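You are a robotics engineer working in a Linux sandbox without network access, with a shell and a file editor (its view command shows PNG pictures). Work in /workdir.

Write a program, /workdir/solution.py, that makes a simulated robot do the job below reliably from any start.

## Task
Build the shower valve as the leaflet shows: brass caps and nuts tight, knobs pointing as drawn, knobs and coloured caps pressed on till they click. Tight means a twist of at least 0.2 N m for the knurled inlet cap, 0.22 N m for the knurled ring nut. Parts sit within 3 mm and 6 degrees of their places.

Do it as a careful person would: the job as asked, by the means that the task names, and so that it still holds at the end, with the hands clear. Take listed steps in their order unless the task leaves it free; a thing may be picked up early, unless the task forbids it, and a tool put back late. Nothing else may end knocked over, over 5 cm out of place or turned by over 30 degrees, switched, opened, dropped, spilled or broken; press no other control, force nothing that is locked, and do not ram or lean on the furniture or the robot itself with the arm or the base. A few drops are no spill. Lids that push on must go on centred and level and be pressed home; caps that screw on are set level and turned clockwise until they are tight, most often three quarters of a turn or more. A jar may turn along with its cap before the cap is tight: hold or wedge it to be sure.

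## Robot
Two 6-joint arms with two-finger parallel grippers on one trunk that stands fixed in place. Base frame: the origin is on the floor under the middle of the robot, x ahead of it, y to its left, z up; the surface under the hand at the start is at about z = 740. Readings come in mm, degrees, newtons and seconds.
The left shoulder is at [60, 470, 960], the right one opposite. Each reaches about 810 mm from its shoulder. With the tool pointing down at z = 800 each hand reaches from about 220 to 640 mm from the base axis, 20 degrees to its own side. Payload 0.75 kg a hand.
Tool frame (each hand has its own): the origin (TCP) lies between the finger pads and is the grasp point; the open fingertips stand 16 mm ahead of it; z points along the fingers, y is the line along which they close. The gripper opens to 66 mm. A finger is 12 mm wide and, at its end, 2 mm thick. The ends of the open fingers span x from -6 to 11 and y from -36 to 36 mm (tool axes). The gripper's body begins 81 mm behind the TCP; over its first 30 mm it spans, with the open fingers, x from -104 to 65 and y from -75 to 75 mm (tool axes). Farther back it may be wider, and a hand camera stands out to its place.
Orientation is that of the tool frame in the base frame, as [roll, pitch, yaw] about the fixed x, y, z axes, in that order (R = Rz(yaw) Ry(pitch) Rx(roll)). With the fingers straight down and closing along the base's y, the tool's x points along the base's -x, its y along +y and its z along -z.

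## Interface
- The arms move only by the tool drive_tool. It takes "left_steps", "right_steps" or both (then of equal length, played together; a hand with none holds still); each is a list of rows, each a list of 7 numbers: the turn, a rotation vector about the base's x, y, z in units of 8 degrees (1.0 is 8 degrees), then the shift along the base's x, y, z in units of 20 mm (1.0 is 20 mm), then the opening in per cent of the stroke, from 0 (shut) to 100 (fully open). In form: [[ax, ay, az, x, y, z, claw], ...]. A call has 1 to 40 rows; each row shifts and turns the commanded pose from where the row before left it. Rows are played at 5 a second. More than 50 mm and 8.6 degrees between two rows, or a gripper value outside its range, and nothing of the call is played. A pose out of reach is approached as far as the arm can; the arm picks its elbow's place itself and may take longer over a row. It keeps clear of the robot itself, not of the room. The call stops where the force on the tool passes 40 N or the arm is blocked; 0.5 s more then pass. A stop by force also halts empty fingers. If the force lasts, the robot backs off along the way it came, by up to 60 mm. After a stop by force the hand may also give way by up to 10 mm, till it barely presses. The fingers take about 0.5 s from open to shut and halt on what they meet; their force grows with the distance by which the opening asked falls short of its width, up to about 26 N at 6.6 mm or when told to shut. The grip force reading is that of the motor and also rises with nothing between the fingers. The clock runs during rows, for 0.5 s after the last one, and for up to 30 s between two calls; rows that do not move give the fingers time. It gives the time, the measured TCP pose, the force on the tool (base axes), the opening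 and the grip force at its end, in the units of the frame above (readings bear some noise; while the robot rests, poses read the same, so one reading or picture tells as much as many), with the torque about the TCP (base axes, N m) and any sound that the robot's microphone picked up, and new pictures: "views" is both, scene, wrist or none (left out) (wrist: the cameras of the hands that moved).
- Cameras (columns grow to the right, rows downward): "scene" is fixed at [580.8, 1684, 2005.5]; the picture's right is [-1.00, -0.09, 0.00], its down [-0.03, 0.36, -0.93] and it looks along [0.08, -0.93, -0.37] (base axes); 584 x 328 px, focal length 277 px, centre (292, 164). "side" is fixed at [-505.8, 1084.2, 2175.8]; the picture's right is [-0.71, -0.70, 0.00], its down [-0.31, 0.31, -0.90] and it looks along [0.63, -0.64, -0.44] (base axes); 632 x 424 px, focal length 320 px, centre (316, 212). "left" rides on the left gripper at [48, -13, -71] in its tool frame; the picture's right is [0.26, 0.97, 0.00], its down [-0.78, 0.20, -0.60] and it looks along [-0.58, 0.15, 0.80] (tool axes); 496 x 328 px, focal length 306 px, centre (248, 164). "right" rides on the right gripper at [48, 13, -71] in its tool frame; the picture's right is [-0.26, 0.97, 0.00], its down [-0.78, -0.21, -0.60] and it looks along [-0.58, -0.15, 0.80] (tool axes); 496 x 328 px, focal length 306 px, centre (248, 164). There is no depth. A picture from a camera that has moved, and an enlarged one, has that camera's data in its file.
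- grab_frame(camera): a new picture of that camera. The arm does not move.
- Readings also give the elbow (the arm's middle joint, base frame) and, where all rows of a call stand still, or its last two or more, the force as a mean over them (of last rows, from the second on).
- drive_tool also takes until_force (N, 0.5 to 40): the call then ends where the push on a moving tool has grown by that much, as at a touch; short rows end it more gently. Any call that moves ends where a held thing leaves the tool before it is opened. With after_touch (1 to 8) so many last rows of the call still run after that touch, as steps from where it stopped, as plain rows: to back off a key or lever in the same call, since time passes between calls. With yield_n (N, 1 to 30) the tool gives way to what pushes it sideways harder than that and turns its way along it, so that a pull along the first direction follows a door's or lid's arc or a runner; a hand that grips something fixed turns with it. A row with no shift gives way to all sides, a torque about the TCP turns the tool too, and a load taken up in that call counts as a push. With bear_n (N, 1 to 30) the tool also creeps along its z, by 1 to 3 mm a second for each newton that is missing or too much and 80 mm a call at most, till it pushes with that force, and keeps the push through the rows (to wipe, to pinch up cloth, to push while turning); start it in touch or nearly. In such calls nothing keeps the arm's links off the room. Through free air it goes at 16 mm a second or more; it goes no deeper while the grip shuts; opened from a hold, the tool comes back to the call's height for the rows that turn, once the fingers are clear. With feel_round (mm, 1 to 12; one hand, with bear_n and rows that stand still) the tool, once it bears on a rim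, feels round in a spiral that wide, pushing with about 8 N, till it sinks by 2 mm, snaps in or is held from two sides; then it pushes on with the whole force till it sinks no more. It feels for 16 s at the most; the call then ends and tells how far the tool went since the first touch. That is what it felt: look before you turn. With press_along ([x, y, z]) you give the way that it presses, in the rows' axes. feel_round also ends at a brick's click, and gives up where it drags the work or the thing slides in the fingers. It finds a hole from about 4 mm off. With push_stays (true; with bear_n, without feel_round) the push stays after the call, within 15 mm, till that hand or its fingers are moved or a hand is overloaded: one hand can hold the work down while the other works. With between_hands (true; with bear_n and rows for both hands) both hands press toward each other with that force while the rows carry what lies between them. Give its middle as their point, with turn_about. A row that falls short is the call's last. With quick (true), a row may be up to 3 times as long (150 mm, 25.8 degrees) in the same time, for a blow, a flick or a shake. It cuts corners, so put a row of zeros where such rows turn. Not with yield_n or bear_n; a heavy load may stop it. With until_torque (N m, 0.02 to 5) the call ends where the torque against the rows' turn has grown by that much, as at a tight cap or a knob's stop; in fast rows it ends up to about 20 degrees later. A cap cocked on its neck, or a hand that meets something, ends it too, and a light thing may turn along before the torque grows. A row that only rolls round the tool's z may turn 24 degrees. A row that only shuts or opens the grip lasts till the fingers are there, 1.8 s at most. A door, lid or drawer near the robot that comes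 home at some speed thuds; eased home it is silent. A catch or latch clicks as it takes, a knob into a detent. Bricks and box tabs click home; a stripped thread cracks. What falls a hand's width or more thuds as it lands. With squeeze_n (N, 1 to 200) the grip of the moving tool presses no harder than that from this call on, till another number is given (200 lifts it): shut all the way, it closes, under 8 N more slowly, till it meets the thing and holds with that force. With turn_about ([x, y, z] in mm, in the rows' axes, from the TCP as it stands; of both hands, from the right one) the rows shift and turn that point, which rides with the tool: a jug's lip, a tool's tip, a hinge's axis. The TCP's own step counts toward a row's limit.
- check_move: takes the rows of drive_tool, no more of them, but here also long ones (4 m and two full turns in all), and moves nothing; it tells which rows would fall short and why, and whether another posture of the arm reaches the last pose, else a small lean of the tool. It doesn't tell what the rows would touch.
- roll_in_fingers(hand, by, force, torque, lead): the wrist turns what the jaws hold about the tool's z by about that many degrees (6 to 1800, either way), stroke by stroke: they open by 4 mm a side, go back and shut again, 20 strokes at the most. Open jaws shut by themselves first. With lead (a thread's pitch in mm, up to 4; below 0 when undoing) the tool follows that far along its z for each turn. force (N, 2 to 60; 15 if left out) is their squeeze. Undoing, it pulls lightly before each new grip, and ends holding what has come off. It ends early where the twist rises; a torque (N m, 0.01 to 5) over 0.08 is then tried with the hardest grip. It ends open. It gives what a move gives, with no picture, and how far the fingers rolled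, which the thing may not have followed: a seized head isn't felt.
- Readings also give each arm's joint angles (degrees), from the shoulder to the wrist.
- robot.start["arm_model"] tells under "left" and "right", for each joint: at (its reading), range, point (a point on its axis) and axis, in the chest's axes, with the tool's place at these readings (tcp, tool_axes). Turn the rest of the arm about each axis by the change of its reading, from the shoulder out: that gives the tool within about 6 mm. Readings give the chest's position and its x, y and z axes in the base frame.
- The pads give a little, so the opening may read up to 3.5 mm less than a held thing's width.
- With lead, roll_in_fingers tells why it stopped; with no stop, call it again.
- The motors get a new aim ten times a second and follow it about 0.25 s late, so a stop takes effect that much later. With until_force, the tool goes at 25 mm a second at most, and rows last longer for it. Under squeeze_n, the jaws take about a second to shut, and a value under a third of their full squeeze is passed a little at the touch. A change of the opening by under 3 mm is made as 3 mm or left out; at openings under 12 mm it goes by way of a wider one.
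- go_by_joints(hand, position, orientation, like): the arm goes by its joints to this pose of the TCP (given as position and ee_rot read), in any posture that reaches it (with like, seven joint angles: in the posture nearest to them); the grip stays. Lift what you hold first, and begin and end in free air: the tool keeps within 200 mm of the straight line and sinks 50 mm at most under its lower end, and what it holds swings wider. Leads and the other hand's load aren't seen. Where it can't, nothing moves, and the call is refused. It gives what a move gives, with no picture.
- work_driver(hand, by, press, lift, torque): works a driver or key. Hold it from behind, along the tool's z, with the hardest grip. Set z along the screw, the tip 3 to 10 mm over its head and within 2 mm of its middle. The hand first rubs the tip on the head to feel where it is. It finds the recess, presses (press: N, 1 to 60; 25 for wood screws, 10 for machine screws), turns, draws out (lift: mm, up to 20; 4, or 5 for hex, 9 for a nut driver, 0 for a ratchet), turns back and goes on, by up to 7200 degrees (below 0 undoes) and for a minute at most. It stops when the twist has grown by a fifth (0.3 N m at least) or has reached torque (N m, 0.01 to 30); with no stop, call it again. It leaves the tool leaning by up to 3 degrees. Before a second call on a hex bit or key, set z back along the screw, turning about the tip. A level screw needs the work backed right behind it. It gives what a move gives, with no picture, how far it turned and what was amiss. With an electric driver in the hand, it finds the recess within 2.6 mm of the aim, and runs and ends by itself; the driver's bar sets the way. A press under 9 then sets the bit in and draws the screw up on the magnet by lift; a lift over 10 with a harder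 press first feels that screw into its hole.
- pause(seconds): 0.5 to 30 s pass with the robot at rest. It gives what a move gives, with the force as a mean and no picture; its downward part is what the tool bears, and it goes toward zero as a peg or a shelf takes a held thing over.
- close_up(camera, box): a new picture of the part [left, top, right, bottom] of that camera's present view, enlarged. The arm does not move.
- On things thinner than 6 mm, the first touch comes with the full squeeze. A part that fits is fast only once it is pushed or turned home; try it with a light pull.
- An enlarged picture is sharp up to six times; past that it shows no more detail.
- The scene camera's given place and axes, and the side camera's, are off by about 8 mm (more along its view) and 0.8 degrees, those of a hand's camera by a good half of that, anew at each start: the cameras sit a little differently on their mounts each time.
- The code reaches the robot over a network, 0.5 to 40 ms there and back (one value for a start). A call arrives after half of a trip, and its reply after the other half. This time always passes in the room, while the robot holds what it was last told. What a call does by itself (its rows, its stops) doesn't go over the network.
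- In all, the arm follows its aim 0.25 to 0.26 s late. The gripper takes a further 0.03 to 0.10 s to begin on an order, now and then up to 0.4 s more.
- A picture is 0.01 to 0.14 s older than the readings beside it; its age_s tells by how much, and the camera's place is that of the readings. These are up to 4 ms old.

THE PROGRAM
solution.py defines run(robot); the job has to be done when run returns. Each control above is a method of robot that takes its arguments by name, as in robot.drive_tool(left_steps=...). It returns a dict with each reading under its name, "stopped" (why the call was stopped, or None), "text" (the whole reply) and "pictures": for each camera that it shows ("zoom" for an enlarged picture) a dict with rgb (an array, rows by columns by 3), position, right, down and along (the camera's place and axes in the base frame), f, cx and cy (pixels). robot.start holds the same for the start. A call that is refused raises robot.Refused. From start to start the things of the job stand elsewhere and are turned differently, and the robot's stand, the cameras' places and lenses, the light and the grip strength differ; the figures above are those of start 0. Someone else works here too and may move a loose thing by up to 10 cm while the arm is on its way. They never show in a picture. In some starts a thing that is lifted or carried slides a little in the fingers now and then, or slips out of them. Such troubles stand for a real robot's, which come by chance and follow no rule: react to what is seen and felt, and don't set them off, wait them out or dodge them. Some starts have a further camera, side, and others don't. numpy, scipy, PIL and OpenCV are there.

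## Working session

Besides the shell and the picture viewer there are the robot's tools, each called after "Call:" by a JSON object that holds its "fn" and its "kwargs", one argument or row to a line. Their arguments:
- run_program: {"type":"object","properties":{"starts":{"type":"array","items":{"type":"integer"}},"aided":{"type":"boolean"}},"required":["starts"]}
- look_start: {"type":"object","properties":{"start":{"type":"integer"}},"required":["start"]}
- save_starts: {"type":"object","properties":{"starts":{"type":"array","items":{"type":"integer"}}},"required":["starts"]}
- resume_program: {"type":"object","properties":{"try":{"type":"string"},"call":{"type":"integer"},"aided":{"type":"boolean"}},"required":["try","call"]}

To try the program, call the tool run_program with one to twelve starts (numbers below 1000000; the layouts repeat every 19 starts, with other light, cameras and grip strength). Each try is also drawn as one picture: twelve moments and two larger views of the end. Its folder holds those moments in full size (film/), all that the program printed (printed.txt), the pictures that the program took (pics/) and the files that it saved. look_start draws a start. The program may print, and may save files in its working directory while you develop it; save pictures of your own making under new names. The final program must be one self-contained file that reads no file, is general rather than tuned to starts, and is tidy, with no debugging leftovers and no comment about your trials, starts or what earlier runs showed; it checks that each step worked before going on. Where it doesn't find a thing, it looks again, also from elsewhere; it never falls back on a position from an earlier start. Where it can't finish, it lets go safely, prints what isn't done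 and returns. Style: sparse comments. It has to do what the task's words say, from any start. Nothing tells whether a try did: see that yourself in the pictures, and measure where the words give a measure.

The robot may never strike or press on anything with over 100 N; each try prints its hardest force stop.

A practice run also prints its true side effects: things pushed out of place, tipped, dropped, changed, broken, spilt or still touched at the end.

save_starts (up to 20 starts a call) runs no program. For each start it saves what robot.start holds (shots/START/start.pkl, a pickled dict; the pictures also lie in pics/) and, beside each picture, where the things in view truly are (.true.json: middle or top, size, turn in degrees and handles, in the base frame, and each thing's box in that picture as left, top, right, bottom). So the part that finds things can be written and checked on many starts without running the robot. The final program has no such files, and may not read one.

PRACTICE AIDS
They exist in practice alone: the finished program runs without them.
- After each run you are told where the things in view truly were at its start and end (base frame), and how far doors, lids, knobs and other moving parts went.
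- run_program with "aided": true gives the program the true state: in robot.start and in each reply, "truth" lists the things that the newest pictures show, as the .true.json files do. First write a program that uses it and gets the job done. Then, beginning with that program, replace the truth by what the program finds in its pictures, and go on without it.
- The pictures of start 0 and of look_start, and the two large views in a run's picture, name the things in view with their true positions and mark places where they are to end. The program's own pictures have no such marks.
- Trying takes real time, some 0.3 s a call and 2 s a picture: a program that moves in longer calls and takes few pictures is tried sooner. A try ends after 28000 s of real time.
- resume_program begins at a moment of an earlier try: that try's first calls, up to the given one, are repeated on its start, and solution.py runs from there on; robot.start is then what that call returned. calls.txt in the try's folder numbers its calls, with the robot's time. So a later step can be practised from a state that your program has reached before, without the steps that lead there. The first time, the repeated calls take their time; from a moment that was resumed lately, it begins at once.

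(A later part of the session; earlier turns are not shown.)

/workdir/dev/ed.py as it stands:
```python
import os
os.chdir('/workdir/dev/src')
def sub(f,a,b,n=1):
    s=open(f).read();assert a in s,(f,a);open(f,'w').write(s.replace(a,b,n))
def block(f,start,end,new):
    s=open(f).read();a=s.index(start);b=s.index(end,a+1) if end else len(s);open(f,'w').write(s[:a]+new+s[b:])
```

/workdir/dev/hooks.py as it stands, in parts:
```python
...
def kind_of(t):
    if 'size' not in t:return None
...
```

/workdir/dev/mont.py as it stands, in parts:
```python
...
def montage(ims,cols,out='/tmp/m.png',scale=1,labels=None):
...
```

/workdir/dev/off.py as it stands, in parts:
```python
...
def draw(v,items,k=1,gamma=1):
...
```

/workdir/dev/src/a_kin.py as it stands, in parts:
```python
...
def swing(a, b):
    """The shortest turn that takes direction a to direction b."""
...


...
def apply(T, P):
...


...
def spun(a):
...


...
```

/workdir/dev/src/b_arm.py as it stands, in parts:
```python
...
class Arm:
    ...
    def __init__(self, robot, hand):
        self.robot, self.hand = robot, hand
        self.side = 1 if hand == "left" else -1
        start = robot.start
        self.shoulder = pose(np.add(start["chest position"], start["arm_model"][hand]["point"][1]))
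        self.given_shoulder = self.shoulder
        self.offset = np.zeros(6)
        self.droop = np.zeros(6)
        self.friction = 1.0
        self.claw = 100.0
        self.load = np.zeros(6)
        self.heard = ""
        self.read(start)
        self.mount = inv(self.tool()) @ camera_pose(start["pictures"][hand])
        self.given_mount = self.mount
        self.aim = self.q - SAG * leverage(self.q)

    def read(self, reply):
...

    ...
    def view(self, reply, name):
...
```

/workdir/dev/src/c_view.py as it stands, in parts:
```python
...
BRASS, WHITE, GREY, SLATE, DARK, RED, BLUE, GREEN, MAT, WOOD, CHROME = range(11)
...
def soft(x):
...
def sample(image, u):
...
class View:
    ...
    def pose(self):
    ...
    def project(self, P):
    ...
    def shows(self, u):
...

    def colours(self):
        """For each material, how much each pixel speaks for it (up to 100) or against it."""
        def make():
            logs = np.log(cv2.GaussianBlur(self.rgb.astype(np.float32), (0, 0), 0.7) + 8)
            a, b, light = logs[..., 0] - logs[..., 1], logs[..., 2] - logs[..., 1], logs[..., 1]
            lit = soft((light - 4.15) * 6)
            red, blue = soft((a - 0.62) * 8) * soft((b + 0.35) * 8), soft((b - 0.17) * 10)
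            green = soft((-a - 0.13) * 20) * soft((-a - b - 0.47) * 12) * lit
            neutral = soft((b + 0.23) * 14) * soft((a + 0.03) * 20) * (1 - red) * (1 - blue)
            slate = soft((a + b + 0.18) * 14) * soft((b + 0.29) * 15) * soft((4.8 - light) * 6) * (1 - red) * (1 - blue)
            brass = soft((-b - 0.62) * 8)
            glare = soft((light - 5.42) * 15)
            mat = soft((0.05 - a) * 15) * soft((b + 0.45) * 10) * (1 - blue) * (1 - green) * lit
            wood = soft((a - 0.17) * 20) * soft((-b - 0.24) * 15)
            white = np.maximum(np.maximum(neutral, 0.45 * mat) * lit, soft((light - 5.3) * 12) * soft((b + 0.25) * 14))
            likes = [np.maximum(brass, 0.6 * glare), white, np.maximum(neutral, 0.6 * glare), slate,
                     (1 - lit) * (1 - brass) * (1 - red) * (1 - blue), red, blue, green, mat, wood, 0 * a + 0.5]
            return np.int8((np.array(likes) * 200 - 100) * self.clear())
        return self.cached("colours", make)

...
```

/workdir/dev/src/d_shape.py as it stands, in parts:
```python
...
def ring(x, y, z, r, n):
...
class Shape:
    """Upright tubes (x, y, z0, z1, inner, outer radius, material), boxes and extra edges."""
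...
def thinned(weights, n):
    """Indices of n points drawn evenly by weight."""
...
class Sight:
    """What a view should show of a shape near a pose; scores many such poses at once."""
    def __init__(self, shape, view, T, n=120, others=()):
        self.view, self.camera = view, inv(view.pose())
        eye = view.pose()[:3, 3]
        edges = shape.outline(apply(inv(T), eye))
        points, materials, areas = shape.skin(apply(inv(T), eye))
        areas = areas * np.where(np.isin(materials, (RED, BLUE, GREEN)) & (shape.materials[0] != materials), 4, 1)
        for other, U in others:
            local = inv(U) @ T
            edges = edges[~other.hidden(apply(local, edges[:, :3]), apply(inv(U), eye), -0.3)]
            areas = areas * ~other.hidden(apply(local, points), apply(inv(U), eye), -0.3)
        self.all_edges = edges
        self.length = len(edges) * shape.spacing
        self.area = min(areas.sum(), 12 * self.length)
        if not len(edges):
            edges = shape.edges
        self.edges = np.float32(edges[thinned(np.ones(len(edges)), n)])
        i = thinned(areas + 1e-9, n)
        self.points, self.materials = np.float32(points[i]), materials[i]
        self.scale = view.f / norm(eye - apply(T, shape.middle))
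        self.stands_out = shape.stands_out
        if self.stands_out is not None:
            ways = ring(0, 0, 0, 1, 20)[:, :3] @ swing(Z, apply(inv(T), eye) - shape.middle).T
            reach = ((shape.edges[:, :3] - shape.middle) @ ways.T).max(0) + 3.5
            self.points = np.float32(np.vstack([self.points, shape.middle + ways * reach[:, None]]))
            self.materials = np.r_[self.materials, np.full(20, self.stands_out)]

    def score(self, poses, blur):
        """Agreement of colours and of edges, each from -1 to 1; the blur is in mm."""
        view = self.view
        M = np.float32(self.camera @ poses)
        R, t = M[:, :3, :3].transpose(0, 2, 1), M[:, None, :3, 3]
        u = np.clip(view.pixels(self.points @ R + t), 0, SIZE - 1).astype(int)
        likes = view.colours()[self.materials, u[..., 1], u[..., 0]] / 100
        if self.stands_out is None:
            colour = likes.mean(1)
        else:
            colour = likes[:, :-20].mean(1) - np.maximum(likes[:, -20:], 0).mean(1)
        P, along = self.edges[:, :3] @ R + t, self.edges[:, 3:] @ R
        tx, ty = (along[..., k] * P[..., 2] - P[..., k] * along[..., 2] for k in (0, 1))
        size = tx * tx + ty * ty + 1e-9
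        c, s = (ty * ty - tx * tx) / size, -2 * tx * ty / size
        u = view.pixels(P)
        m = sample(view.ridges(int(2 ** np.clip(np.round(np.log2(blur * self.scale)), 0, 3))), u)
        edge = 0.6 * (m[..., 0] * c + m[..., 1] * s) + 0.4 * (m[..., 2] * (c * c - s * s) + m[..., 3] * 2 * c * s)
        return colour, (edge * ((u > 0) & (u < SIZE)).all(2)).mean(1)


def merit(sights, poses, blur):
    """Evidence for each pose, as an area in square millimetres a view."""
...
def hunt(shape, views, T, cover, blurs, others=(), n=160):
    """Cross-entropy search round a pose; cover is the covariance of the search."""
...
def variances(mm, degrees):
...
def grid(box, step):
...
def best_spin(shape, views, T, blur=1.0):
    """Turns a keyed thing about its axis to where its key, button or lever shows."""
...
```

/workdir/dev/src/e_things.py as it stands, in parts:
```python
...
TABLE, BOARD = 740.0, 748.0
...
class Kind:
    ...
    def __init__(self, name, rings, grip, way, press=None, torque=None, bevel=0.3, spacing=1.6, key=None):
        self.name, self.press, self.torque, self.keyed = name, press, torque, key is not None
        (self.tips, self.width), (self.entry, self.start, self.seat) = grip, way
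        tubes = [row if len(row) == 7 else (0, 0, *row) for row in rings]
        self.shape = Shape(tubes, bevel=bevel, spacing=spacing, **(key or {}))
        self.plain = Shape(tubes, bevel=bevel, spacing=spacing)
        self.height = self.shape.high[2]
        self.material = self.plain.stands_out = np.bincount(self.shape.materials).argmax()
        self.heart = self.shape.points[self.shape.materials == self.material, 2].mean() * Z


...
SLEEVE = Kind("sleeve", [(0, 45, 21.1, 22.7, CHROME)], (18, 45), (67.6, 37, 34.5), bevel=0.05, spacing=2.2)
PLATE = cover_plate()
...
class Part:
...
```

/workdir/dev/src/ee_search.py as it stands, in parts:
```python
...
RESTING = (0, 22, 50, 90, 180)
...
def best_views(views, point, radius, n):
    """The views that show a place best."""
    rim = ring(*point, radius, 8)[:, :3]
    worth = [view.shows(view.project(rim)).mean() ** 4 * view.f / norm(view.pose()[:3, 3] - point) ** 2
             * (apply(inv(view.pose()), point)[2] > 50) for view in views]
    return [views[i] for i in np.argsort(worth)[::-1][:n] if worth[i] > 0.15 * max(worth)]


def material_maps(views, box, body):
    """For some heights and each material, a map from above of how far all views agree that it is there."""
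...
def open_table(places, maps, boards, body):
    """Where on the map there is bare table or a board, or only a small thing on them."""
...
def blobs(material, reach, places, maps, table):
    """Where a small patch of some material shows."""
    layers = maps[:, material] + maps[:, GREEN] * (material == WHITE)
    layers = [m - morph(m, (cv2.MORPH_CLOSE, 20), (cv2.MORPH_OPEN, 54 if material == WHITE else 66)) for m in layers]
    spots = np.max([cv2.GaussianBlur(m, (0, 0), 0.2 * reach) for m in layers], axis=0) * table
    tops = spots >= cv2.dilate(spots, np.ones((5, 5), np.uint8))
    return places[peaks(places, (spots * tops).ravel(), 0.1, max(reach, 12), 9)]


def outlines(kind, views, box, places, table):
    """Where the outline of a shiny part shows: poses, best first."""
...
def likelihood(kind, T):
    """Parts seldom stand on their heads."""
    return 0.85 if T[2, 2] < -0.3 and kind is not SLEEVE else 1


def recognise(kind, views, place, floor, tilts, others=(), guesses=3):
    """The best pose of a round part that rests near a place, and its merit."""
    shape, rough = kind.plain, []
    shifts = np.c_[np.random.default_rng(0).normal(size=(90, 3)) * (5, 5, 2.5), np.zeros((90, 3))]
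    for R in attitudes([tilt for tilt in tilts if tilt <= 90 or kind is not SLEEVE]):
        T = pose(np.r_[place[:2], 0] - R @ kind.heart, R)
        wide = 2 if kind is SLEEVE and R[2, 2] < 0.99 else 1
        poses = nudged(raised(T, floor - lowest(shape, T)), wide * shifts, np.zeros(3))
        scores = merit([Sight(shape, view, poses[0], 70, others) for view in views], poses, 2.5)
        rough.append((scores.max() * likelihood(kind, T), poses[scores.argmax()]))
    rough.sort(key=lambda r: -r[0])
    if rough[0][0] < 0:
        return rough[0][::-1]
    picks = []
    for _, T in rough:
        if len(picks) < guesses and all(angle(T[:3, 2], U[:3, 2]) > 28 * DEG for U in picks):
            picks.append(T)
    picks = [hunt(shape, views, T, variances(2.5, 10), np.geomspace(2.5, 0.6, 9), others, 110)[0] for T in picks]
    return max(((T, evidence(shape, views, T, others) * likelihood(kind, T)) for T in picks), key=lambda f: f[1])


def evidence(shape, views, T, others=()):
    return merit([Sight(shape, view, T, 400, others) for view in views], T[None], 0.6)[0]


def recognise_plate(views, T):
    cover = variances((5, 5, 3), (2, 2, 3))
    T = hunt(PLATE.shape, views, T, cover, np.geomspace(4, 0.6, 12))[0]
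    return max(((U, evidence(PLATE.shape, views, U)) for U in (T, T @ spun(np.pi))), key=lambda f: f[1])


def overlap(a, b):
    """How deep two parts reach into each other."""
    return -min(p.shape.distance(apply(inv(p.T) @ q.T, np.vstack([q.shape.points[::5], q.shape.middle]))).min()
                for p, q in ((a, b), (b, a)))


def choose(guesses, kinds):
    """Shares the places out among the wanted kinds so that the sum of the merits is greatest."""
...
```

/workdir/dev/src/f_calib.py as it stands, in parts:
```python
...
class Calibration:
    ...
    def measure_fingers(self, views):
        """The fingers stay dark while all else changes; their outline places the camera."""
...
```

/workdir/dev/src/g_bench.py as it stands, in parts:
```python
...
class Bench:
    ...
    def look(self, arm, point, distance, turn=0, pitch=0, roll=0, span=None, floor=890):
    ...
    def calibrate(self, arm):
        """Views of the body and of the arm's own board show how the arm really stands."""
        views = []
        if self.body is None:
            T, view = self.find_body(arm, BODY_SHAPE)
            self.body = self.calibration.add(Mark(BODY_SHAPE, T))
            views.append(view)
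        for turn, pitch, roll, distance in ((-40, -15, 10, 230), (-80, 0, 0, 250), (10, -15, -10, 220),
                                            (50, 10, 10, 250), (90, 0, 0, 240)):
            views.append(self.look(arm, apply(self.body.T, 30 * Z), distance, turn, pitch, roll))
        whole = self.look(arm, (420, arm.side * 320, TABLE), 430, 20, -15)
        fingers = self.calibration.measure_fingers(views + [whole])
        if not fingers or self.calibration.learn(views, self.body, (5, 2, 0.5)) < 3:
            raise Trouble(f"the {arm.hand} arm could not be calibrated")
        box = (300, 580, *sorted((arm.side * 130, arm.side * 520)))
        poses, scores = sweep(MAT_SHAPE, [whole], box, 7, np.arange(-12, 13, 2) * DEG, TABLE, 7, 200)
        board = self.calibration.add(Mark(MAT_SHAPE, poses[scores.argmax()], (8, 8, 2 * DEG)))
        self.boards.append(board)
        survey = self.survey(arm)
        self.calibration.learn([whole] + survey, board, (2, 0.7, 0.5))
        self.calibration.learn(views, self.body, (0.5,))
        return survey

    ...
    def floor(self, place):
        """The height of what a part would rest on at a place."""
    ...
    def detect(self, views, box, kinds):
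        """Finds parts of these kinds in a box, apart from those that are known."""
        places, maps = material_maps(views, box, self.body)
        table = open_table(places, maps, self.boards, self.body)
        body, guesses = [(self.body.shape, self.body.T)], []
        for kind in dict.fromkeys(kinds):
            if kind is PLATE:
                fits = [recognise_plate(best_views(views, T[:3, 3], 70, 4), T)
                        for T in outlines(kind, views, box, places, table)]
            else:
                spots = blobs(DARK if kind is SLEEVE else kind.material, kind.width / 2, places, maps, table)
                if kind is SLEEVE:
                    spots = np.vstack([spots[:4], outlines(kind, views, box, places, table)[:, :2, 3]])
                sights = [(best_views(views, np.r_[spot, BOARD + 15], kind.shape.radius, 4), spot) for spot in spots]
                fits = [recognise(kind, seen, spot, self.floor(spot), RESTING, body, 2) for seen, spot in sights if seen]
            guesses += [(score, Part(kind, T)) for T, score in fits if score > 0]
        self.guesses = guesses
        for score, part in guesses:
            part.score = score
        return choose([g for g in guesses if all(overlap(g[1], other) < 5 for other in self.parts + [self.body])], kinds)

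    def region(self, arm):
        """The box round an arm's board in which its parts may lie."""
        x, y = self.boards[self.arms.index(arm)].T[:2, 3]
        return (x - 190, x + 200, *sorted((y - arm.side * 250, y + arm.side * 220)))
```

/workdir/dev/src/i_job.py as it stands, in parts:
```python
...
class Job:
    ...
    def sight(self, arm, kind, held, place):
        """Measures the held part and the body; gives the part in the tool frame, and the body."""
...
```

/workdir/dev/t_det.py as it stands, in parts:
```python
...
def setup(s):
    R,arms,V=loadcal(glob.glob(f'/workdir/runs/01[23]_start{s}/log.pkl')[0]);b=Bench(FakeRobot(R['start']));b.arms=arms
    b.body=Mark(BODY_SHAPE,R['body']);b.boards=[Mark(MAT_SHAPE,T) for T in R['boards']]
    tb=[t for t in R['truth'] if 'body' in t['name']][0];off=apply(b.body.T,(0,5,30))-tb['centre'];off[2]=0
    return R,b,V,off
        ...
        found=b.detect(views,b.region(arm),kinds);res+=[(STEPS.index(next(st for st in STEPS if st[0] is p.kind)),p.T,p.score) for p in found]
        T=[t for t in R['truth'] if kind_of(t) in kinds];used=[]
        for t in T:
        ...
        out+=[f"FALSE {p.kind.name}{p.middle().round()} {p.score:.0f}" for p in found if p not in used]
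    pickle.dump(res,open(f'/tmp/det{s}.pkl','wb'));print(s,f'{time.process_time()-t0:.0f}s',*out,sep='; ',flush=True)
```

```bash
cd /workdir/dev; cat > t_see.py <<'E'
exec(open('/workdir/dev/t_det.py').read().split("if __name__")[0])
ims=[];lab=[]
for a in sys.argv[1:]:
    s,x,y=map(int,a.split(','));R,b,V,off=setup(s)
    i,T,sc=min(pickle.load(open(f'/tmp/det{s}.pkl','rb')),key=lambda r:norm(apply(r[1],STEPS[r[0]][0].shape.middle)[:2]-(x,y)));k=STEPS[i][0];p=apply(T,k.shape.middle)
    vs=best_views([v for v in V if v.f<400 and v.arm is b.arms[i>8]],p,k.shape.radius,4)
    for v in (vs*4)[:4]:
        S=Sight(k.plain,v,T,400);c,e=S.score(T[None],.6)
        u=v.project(p)*2;ims.append(cv2.getRectSubPix(draw(v,[(k.plain,T)],2),(190,190),tuple(map(float,u))));lab.append(f'{s} {c[0]:.2f}x{S.area:.0f} {e[0]:.2f}x{S.length*5:.0f}')
montage(ims,8,labels=lab)
E
OPENBLAS_NUM_THREADS=1 python t_see.py 3,642,496 4,600,449 12,548,400 11,650,248 1,412,201 3,354,-179 4,319,-227 5,241,-445 6,264,-166 11,326,-145 17,446,554 17,350,-306
```

```text
(no output)
```

View /tmp/m.png

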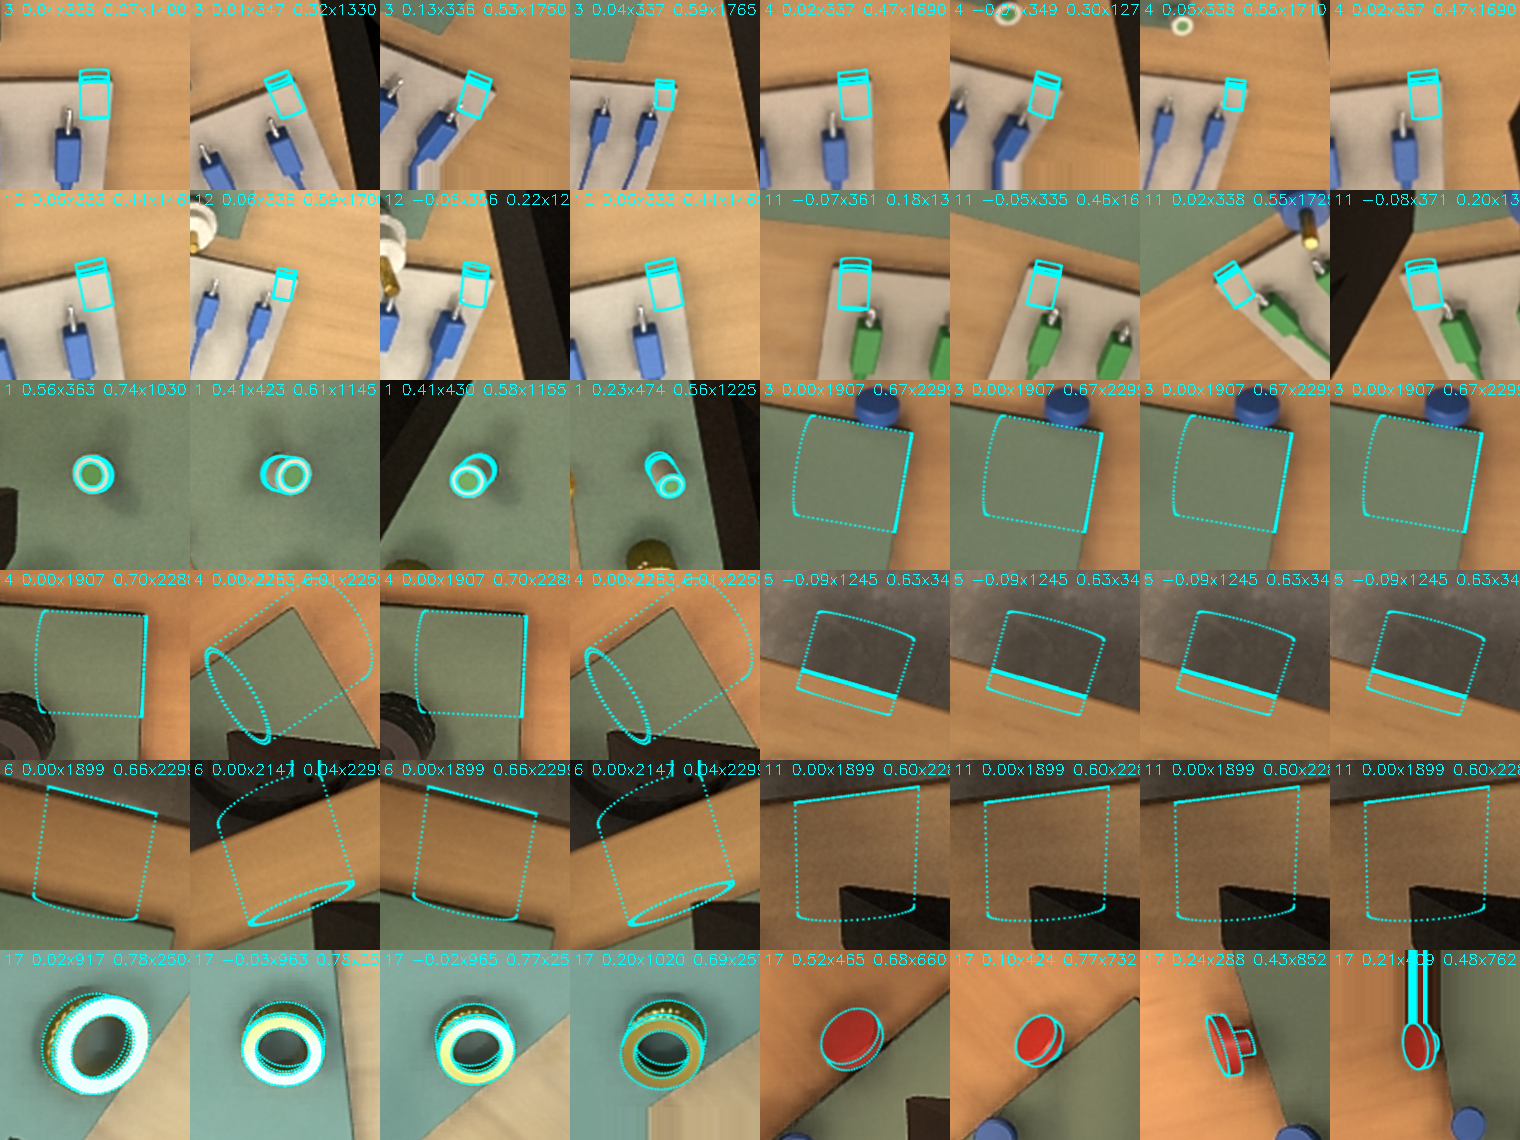

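```bash
cd /workdir/dev; python - <<'E'
exec(open('/workdir/dev/ed.py').read())
block('d_shape.py','        self.all_edges = edges','    def score','''        self.all_edges = edges
        self.area = min(areas.sum(), 12 * len(edges) * shape.spacing)
        i = thinned(areas + 1e-9, n)
        self.points, self.materials = np.float32(points[i]), materials[i]
        self.scale = view.f / norm(eye - apply(T, shape.middle))
        self.stands_out = shape.stands_out
        weights = np.ones(len(edges))
        if self.stands_out is not None:
            across = swing(Z, apply(inv(T), eye) - shape.middle)
            ways = ring(0, 0, 0, 1, 20)[:, :3] @ across.T
            reach = ((shape.edges[:, :3] - shape.middle) @ ways.T).max(0) + 3.5
            self.points = np.float32(np.vstack([self.points, shape.middle + ways * reach[:, None]]))
            self.materials = np.r_[self.materials, np.full(20, self.stands_out)]
            cells = np.floor(edges[:, :3] @ across[:, :2] / (1.3 * shape.spacing)) @ (1, 1000)
            _, cell, crowd = np.unique(cells, return_inverse=True, return_counts=True)
            weights = 1.3 / crowd[cell]
        self.length = weights.sum() * shape.spacing
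        self.edges = np.float32(edges[thinned(weights, n)] if len(edges) else shape.edges)

''')
sub('ee_search.py','worth[i] > 0.15 * max(worth)','worth[i] > 0.04 * max(worth)')
sub('ee_search.py','''    return 0.85 if T[2, 2] < -0.3 and kind is not SLEEVE else 1''','''    return 0.85 if T[2, 2] < -0.3 and kind is not SLEEVE else 0.9 + 0.1 * abs(T[2, 2])''')
sub('ee_search.py','Parts seldom stand on their heads.','Parts mostly stand upright, and seldom on their heads.')
sub('ee_search.py','max(reach, 12), 9)]','max(reach, 14), 12)]')
sub('ee_search.py','''    spots = np.max([cv2.GaussianBlur(m, (0, 0), 0.2 * reach) for m in layers], axis=0) * table
''','''    spots = np.max([cv2.GaussianBlur(m, (0, 0), 0.2 * reach) for m in layers], axis=0)
    spots = spots * table * cv2.GaussianBlur(np.float32(table), (0, 0), 5) ** 2
''')
E
sed -i 's/lim=10+/lim=14+/' t_det.py; ./rundet
```

```text
0; 56s; tilt inlet cap 57/90
1; 53s
2; 49s
3; 52s
4; 50s
5; 49s
6; 53s
7; 52s; MISS temperature knob[295, -258, 764]t0 [(1942, 3)] [('lever knob', 1776)]; MISS lever knob[338, -364, 764]t0 [(1864, 8)] [('temperature knob', 2214)]; FALSE temperature knob[ 347. -367.  764.] 2214; FALSE lever knob[ 294. -264.  764.] 1776
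8; 53s
9; 54s
10; 51s; tilt inlet cap 66/90; FALSE blue cap[ 382. -320.  756.] 663
11; 57s
12; 50s
13; 49s
14; 52s; MISS temperature knob[444, -321, 761]t17 [(2215, 2)] [('lever knob', 2116)]; MISS lever knob[341, -185, 764]t0 [(1793, 13)] [('temperature knob', 2010)]; FALSE lever knob[ 440. -318.  762.] 2116; FALSE temperature knob[ 349. -181.  765.] 2010
15; 52s; MISS temperature knob[393, -226, 763]t19 [(1865, 5)] [('lever knob', 1670)]; MISS lever knob[343, -357, 764]t0 [(1599, 6)] [('temperature knob', 1888)]; tilt blue cap 67/90; FALSE temperature knob[ 353. -363.  762.] 1888; FALSE lever knob[ 394. -230.  763.] 1670
16; 53s; tilt inlet cap 175/0; MISS thermostat cartridge[369, 358, 781]t0 [] []; MISS thermostat cartridge[374, 358, 780]t0 [] []
17; 41s; MISS inlet cap[368, 315, 756]t22 [] []
18; 53s
```

```bash
cd /workdir/dev; cat > /tmp/t.py <<'E'
exec(open('/workdir/dev/t_det.py').read().split("if __name__")[0])
ims=[]
for s,k,c in((16,THERMOSTAT,(371,358,780)),(17,INLET_CAP,(368,315,756)),(10,INLET_CAP,None),(16,INLET_CAP,None)):
    R,b,V,off=setup(s);arm=b.arms[0];views=[v for v in V if v.arm is arm and v.f<400]
    print([(t['centre'],t['tilt']) for t in R['truth'] if kind_of(t) is k],[t['name'] for t in R['truth'] if 'index' in t['name']])
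    if c is None:c=[t['centre'] for t in R['truth'] if kind_of(t) is k][1]
    places,maps=material_maps(views,b.region(arm),b.body);tb=open_table(places,maps,b.boards,b.body);p=c+off
    sp=blobs(k.material,k.width/2,places,maps,tb);print(s,p,sp.round().tolist())
    q=sp[norm(sp-p[:2],axis=1).argmin()];vs=best_views(views,np.r_[q,BOARD+15],k.shape.radius,4);T,sc=recognise(k,vs,q,b.floor(q),RESTING,[],2);print(apply(T,k.shape.middle),sc)
    for v in (vs*4)[:4]:
        u=v.project(p)*2;ims+=[cv2.getRectSubPix(draw(v,it,2),(190,190),tuple(map(float,u))) for it in([],[(k.plain,T)])]
montage(ims,8)
E
OPENBLAS_NUM_THREADS=1 python /tmp/t.py 2>&1 || (cd /workdir/dev; PYTHONPATH=. OPENBLAS_NUM_THREADS=1 python /tmp/t.py)
```

```text
Traceback (most recent call last):
  File "/tmp/t.py", line 1, in <module>
    exec(open('/workdir/dev/t_det.py').read().split("if __name__")[0])
    ~~~~^^^^^^^^^^^^^^^^^^^^^^^^^^^^^^^^^^^^^^^^^^^^^^^^^^^^^^^^^^^^^^
  File "<string>", line 1, in <module>
  File "<string>", line 3, in <module>
ModuleNotFoundError: No module named 'mont'Traceback (most recent call last):
  File "/tmp/t.py", line 1, in <module>
    exec(open('/workdir/dev/t_det.py').read().split("if __name__")[0])
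    ~~~~^^^^^^^^^^^^^^^^^^^^^^^^^^^^^^^^^^^^^^^^^^^^^^^^^^^^^^^^^^^^^^
  File "<string>", line 1, in <module>
  File "<string>", line 1, in <module>
  File "<string>", line 3, in <module>
  File "/workdir/dev/src/a_kin.py", line 2, in <module>
    import cv2
ModuleNotFoundError: No module named 'cv2'
```

View /tmp/m.png

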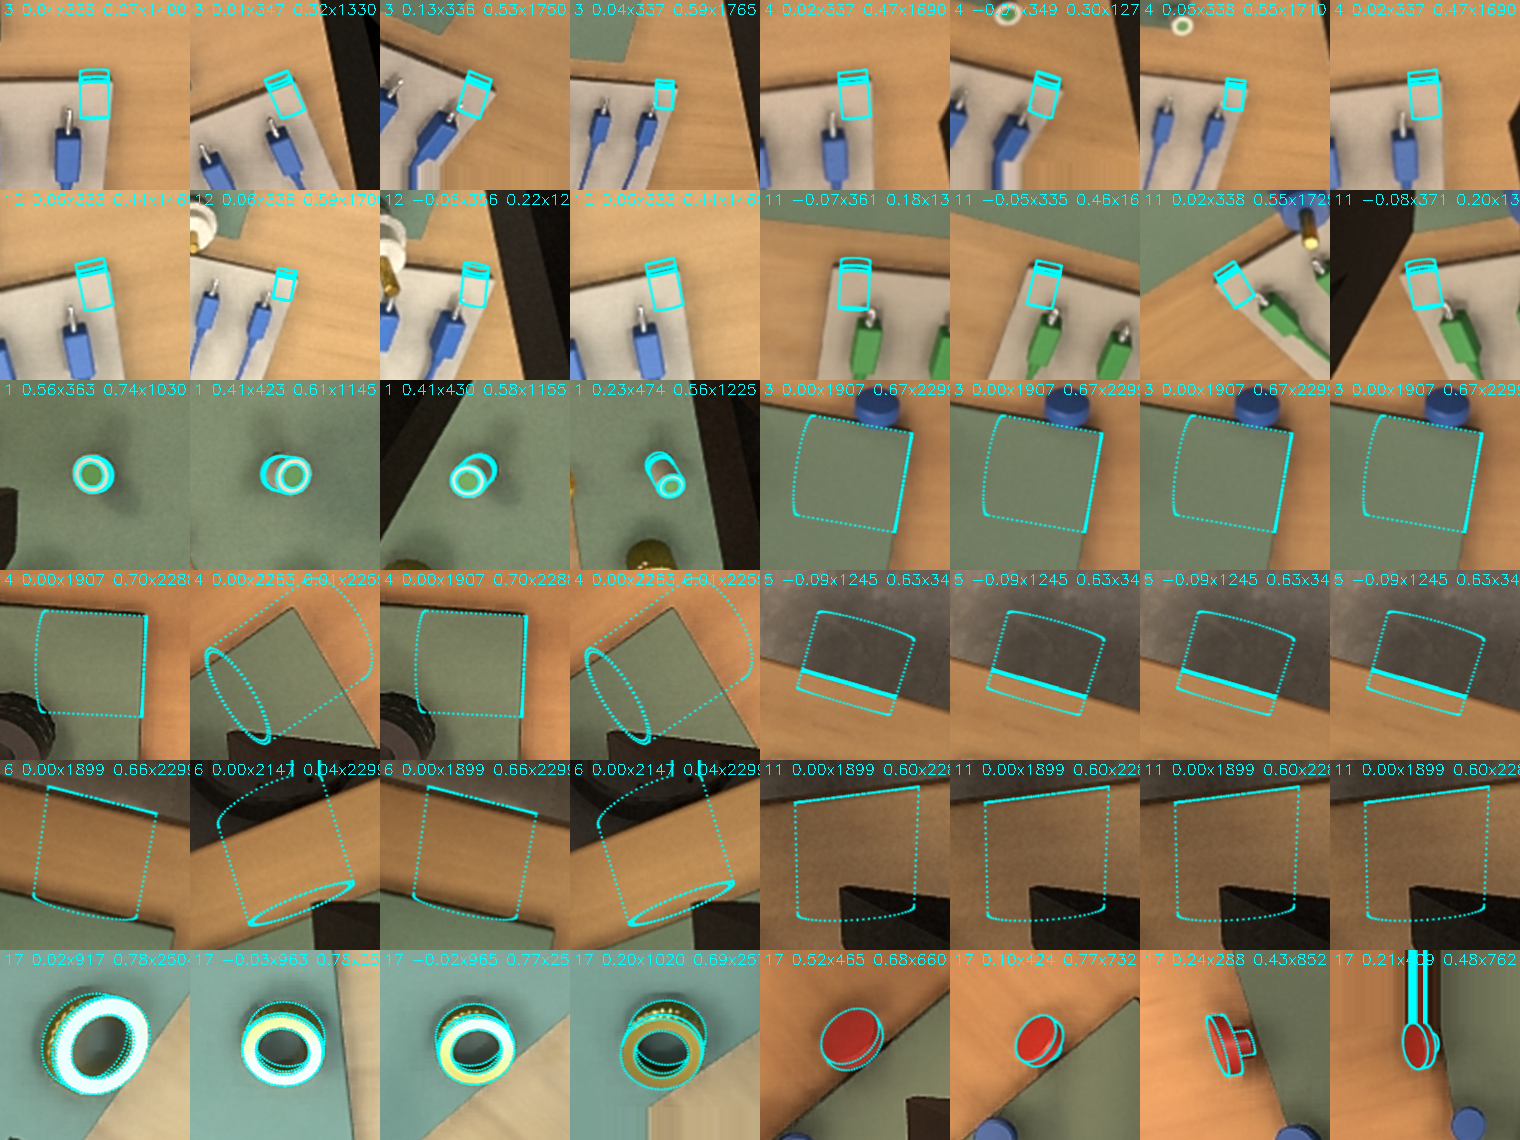

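```bash
cd /workdir/dev; cp /tmp/t.py t_tmp.py; OPENBLAS_NUM_THREADS=1 python t_tmp.py
```

```text
[([315.0, 350.0, 780.0], 0), ([369.0, 358.0, 781.0], 0), ([374.0, 358.0, 780.0], 0)] ['index cap', 'index cap']
16 [375.44 352.3  780.  ] [[547.0, 187.0], [325.0, 346.0], [535.0, 409.0], [385.0, 304.0], [547.0, 439.0], [211.0, 271.0], [544.0, 283.0], [442.0, 379.0], [535.0, 307.0], [484.0, 361.0], [496.0, 370.0], [517.0, 151.0]]
[388.46 299.8  775.71] -38.47576649419966
[([368.0, 315.0, 756.0], 22), ([301.0, 474.0, 760.0], 0)] ['index cap', 'index cap']
17 [369.91 320.84 756.  ] [[499.0, 369.0], [295.0, 477.0], [436.0, 360.0], [457.0, 375.0], [442.0, 549.0], [457.0, 546.0]]
[445.27 360.4  755.84] 122.11949645146873
[([220.0, 308.0, 754.0], 90), ([503.0, 218.0, 760.0], 0)] ['index cap']
10 [501.8  219.92 760.  ] [[503.0, 221.0], [401.0, 392.0], [362.0, 212.0], [221.0, 305.0], [350.0, 275.0], [347.0, 296.0], [488.0, 548.0]]
[501.84 220.35 759.83] 1021.9359266688426
[([247.0, 359.0, 760.0], 0), ([476.0, 154.0, 760.0], 0)] ['index cap', 'index cap']
16 [480.44 148.3  760.  ] [[481.0, 145.0], [526.0, 331.0], [256.0, 355.0], [355.0, 166.0], [277.0, 259.0], [370.0, 151.0], [298.0, 262.0]]
[482.51 146.25 760.51] 830.2577872887754
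```

View /tmp/m.png

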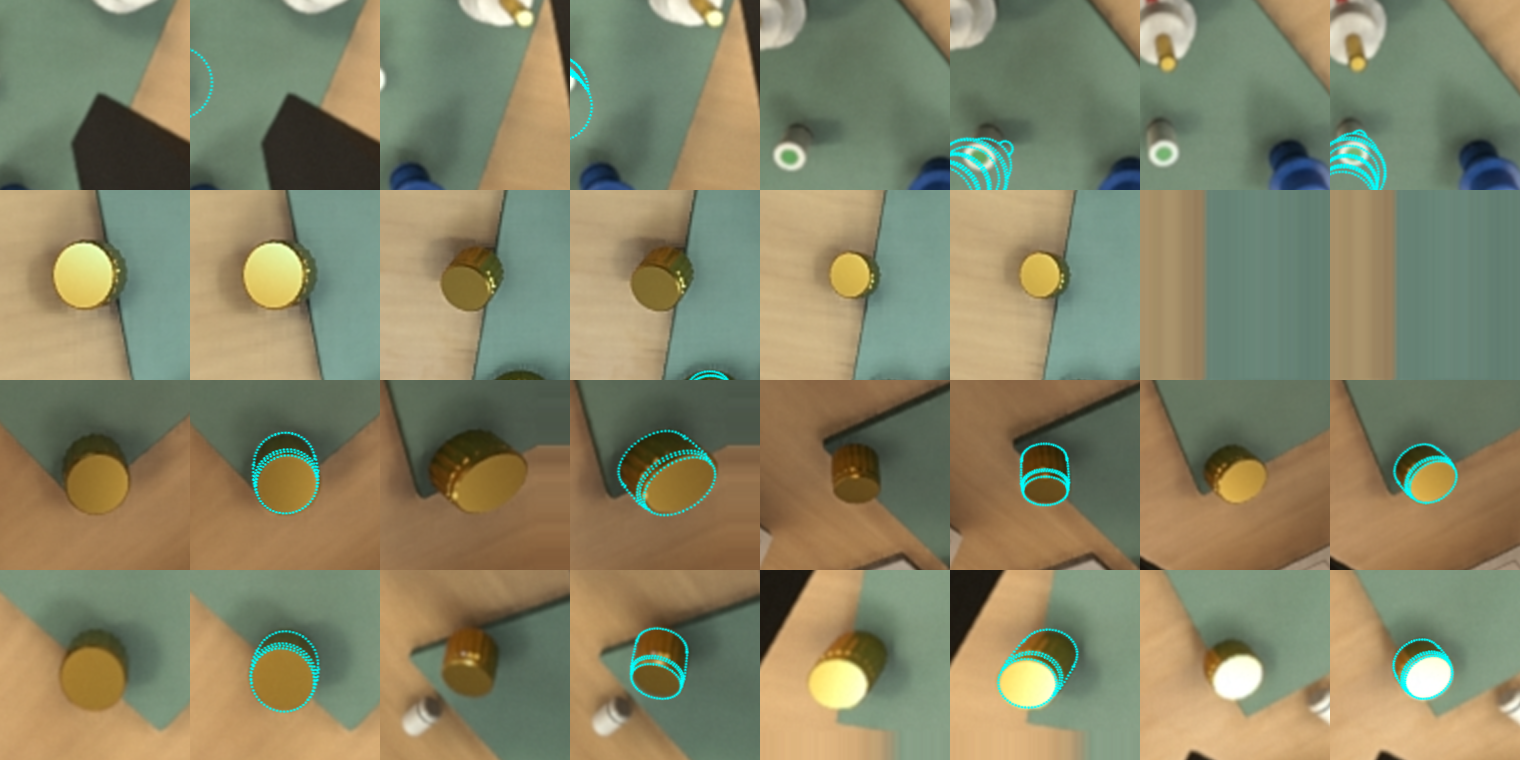

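```bash
cd /workdir/dev; cat > t_tmp.py <<'E'
exec(open('/workdir/dev/t_det.py').read().split("if __name__")[0])
rng=np.random.default_rng(0)
for s in range(19):
    R,b,V,off=setup(s);o=[]
    for arm,bd in zip(b.arms,b.boards):
        C=[];W=[]
        for v in [v for v in V if v.f<400 and v.arm is arm]:
            L=np.log(v.rgb.astype(np.float32)+8)
            for P,out in((apply(bd.T,np.c_[grid((-120,120,-110,110),10),np.full(575,8)]),C),(apply(bd.T,np.c_[grid((-120,120,150,170),10),np.full(75,0)]*(1,arm.side,1)),W)):
                u=v.project(P);ok=v.shows(u)
                if ok.sum():c=sample(L,u[ok][None])[0];out.append(np.c_[c[:,0]-c[:,1],c[:,2]-c[:,1],c[:,1]])
        o+=[np.median(np.vstack(C),0),np.median(np.vstack(W),0)]
    print(s,*o)
E
OPENBLAS_NUM_THREADS=1 python t_tmp.py
```

```text
0 [-0.13 -0.14  4.9 ] [ 0.23 -0.31  5.06] [-0.11 -0.15  4.66] [ 0.29 -0.37  4.86]
1 [-0.09 -0.22  4.93] [ 0.25 -0.39  5.09] [-0.05 -0.22  4.93] [ 0.33 -0.43  5.09]
2 [-0.07 -0.2   5.05] [ 0.26 -0.37  5.23] [-0.05 -0.2   4.73] [ 0.34 -0.42  4.95]
3 [-0.1  -0.19  4.87] [ 0.26 -0.37  5.05] [-0.08 -0.21  4.63] [ 0.33 -0.43  4.85]
4 [-0.07 -0.22  4.91] [ 0.28 -0.39  5.03] [-0.03 -0.25  4.74] [ 0.37 -0.47  4.98]
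5 [-0.09 -0.22  4.85] [ 0.27 -0.39  5.04] [-0.08 -0.23  4.67] [ 0.31 -0.45  4.91]
6 [-0.14 -0.21  4.96] [ 0.22 -0.38  5.1 ] [-0.09 -0.25  4.71] [ 0.31 -0.48  4.94]
7 [-0.11 -0.18  4.87] [ 0.25 -0.36  5.02] [-0.03 -0.22  4.64] [ 0.36 -0.43  4.95]
8 [-0.11 -0.22  4.78] [ 0.25 -0.39  4.93] [-0.07 -0.22  4.59] [ 0.31 -0.45  4.94]
9 [-0.13 -0.2   4.94] [ 0.23 -0.37  5.11] [-0.09 -0.23  4.6 ] [ 0.31 -0.46  4.87]
10 [-0.12 -0.18  4.81] [ 0.25 -0.36  4.96] [-0.11 -0.17  4.6 ] [ 0.29 -0.39  4.85]
11 [-0.09 -0.23  4.9 ] [ 0.27 -0.4   5.03] [-0.1  -0.21  4.62] [ 0.29 -0.44  4.79]
12 [-0.14 -0.19  5.05] [ 0.22 -0.35  5.21] [-0.09 -0.22  4.66] [ 0.3  -0.45  4.91]
13 [-0.09 -0.19  4.88] [ 0.26 -0.35  5.03] [-0.07 -0.19  4.63] [ 0.33 -0.42  4.87]
14 [-0.05 -0.21  4.93] [ 0.3  -0.38  5.08] [-0.07 -0.2   4.62] [ 0.32 -0.43  4.82]
15 [-0.08 -0.25  4.98] [ 0.28 -0.43  5.16] [-0.07 -0.24  4.64] [ 0.33 -0.47  4.88]
16 [-0.16 -0.17  4.99] [ 0.2  -0.34  5.13] [-0.13 -0.15  4.75] [ 0.26 -0.36  5.19]
17 [-0.24 -0.08  5.11] [ 0.11 -0.25  5.28] [-0.01 -0.25  4.7 ] [ 0.38 -0.47  4.99]
18 [-0.12 -0.19  4.88] [ 0.24 -0.37  5.03] [-0.12 -0.19  4.76] [ 0.28 -0.41  4.91]
```

```bash
cd /workdir/dev; python - <<'E'
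exec(open('/workdir/dev/ed.py').read())
sub('b_arm.py','''        self.heard = ""
''','''        self.heard = ""
        self.cast = np.zeros(3)
''')
block('c_view.py','    def colours(self):','            lit = ','''    def tones(self):
        """Redness, blueness and lightness, as logarithms."""
        red, green, blue = np.log(cv2.GaussianBlur(self.rgb.astype(np.float32), (0, 0), 0.7) + 8).transpose(2, 0, 1)
        return np.dstack([red - green, blue - green, green])

    def cast(self):
        """How far the camera's colours are off, from a view of a green board on the wooden table."""
        tones = self.tones()[::2, ::2].reshape(-1, 3) - (-0.09, -0.21, 4.8)
        steps = np.arange(-0.61, 0.8, 0.02)
        counts = cv2.GaussianBlur(np.histogram2d(tones[:, 0], tones[:, 1], (steps, steps))[0], (0, 0), 1.5)
        both = counts[15:46, 15:46] * counts[33:64, 6:37]
        mat = 0.02 * (np.array(np.unravel_index(both.argmax(), both.shape)) - 15)
        return np.median(tones[norm(tones[:, :2] - mat, axis=1) < 0.08], axis=0)

    def colours(self):
        """For each material, how much each pixel speaks for it (up to 100) or against it."""
        def make():
            a, b, light = np.float32(self.tones() - self.arm.cast).transpose(2, 0, 1)
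''')
sub('c_view.py','glare = soft((light - 5.42) * 15)','glare = soft((light + self.arm.cast[2] - 5.42) * 15)')
sub('c_view.py','wood = soft((a - 0.17) * 20) * soft((-b - 0.24) * 15)','wood = soft((a - b - 0.42) * 15)')
sub('c_view.py','soft((light - 5.3) * 12)','soft((light - 5.2) * 12)')
sub('g_bench.py','''        views = []
        if self.body is None:''','''        views, whole = [], self.look(arm, (420, arm.side * 320, TABLE), 430, 20, -15)
        arm.cast = whole.cast()
        if self.body is None:''')
sub('g_bench.py','''        whole = self.look(arm, (420, arm.side * 320, TABLE), 430, 20, -15)
        fingers''','''        fingers''')
sub('g_bench.py','measure_fingers(views + [whole])','measure_fingers([whole] + views)')
sub('e_things.py','''        self.shape = Shape(tubes, bevel=bevel, spacing=spacing, **(key or {}))
        self.plain = Shape(tubes, bevel=bevel, spacing=spacing)
''','''        self.shape, self.loose = (Shape(tubes, bevel=bevel, spacing=spacing, **(key or {})) for _ in range(2))
        self.plain = Shape(tubes, bevel=bevel, spacing=spacing)
''')
sub('e_things.py','self.material = self.plain.stands_out =','self.material = self.plain.stands_out = self.loose.stands_out =')
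block('ee_search.py','    picks = [hunt(','def overlap','''    picks = [hunt(shape, views, T, variances(2.5, 10), np.geomspace(2.5, 0.6, 9), others, 110)[0] for T in picks]
    T = max(picks, key=lambda T: evidence(kind, views, T, others, shape)[0])
    return best_spin(kind.shape, views, T) if kind.keyed else T


def evidence(kind, views, T, others=(), shape=None):
    """The merit of a loose part's pose, and its share of the most that it could be."""
    sights = [Sight(shape or kind.loose, view, T, 400, others) for view in views]
    score = merit(sights, T[None], 0.6)[0] * likelihood(kind, T)
    return score, score / np.mean([sight.area * (kind is not SLEEVE) + 5 * sight.length + 1 for sight in sights])


def recognise_plate(views, T):
    T = hunt(PLATE.shape, views, T, variances((5, 5, 3), (2, 2, 3)), np.geomspace(4, 0.6, 12))[0]
    return max((T, T @ spun(np.pi)), key=lambda U: evidence(PLATE, views, U)[0])


''')
sub('ee_search.py','''    if rough[0][0] < 0:
        return rough[0][::-1]
''','''    if rough[0][0] < 0:
        return rough[0][1]
''')
sub('ee_search.py','that rests near a place, and its merit.','that rests near a place.')
block('g_bench.py','        body, guesses = [(self','    def region','''        body, guesses = [(self.body.shape, self.body.T)], []
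        for kind in dict.fromkeys(kinds):
            starts = list(outlines(kind, views, box, places, table)) if kind in (PLATE, SLEEVE) else []
            if kind is not PLATE:
                spots = blobs(DARK if kind is SLEEVE else kind.material, kind.width / 2, places, maps, table)
                starts += [pose((*spot, BOARD)) for spot in spots[:4 if kind is SLEEVE else None]]
            for T in starts:
                seen = best_views(views, T[:3, 3] + 15 * Z, min(kind.shape.radius, 70), 4)
                if seen:
                    T = recognise(kind, seen, T, self.floor(T[:3, 3]), RESTING, body, 2)
                    score, share = evidence(kind, seen, T, body)
                    part = Part(kind, T)
                    part.score, part.share = score, share
                    if share > 0.15 and all(overlap(part, other) < 5 for other in self.parts + [self.body]):
                        guesses.append((score, part))
        self.guesses = guesses
        return choose(guesses, kinds)

''')
sub('ee_search.py','''def recognise(kind, views, place, floor, tilts, others=(), guesses=3):
    """The best pose of a round part that rests near a place."""
    shape, rough = kind.plain, []
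''','''def recognise(kind, views, near, floor, tilts, others=(), guesses=3):
    """The best pose of a part that rests about where a pose has its origin."""
    if kind is PLATE:
        T = hunt(kind.shape, views, near, variances((5, 5, 3), (2, 2, 3)), np.geomspace(4, 0.6, 12))[0]
        return max((T, T @ spun(np.pi)), key=lambda U: evidence(kind, views, U)[0])
    shape, place, rough = kind.plain, near[:3, 3], []
''')
block('ee_search.py','def recognise_plate','def overlap','')
E
python - <<'E'
s=open('/workdir/dev/t_det.py').read()
s=s.replace("    tb=[t for","    for a,bd in zip(arms,b.boards):a.cast=max([v for v in V if v.arm is a and v.f<400 and v.pose()[1,3]*a.side>200],key=lambda v:v.pose()[2,3]).cast()\n    tb=[t for")
s=s.replace("*out,sep","min((round(p.share,2),p.kind.name) for p in allp),*out,sep").replace("res=[]","res=[];allp=[]").replace("        T=[t for t in R","        allp+=found\n        T=[t for t in R")
open('/workdir/dev/t_det.py','w').write(s)
E
./rundet
```

```text
0; 55s; (np.float64(0.43), 'thermostat cartridge'); tilt inlet cap 56/90
1; 59s; (np.float64(0.46), 'inlet cap')
2; 53s; (np.float64(0.44), 'sleeve')
3; 54s; (np.float64(0.43), 'red cap')
4; 53s; (np.float64(0.31), 'flow cartridge')
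5; 59s; (np.float64(0.35), 'inlet cap')
6; 62s; (np.float64(0.32), 'inlet cap')
7; 60s; (np.float64(0.3), 'inlet cap')
8; 60s; (np.float64(0.34), 'check valve')
9; 55s; (np.float64(0.47), 'cover plate')
10; 54s; (np.float64(0.36), 'inlet cap'); FALSE blue cap[ 382. -320.  756.] 658
11; 65s; (np.float64(0.37), 'inlet cap')
12; 57s; (np.float64(0.31), 'flow cartridge')
13; 50s; (np.float64(0.3), 'sleeve')
14; 53s; (np.float64(0.4), 'flow cartridge')
15; 62s; (np.float64(0.43), 'blue cap')
16; 60s; (np.float64(0.34), 'check valve'); MISS thermostat cartridge[369, 358, 781]t0 [] []; MISS thermostat cartridge[374, 358, 780]t0 [] []
17; 57s; (np.float64(0.36), 'check valve')
18; 60s; (np.float64(0.49), 'check valve')
```

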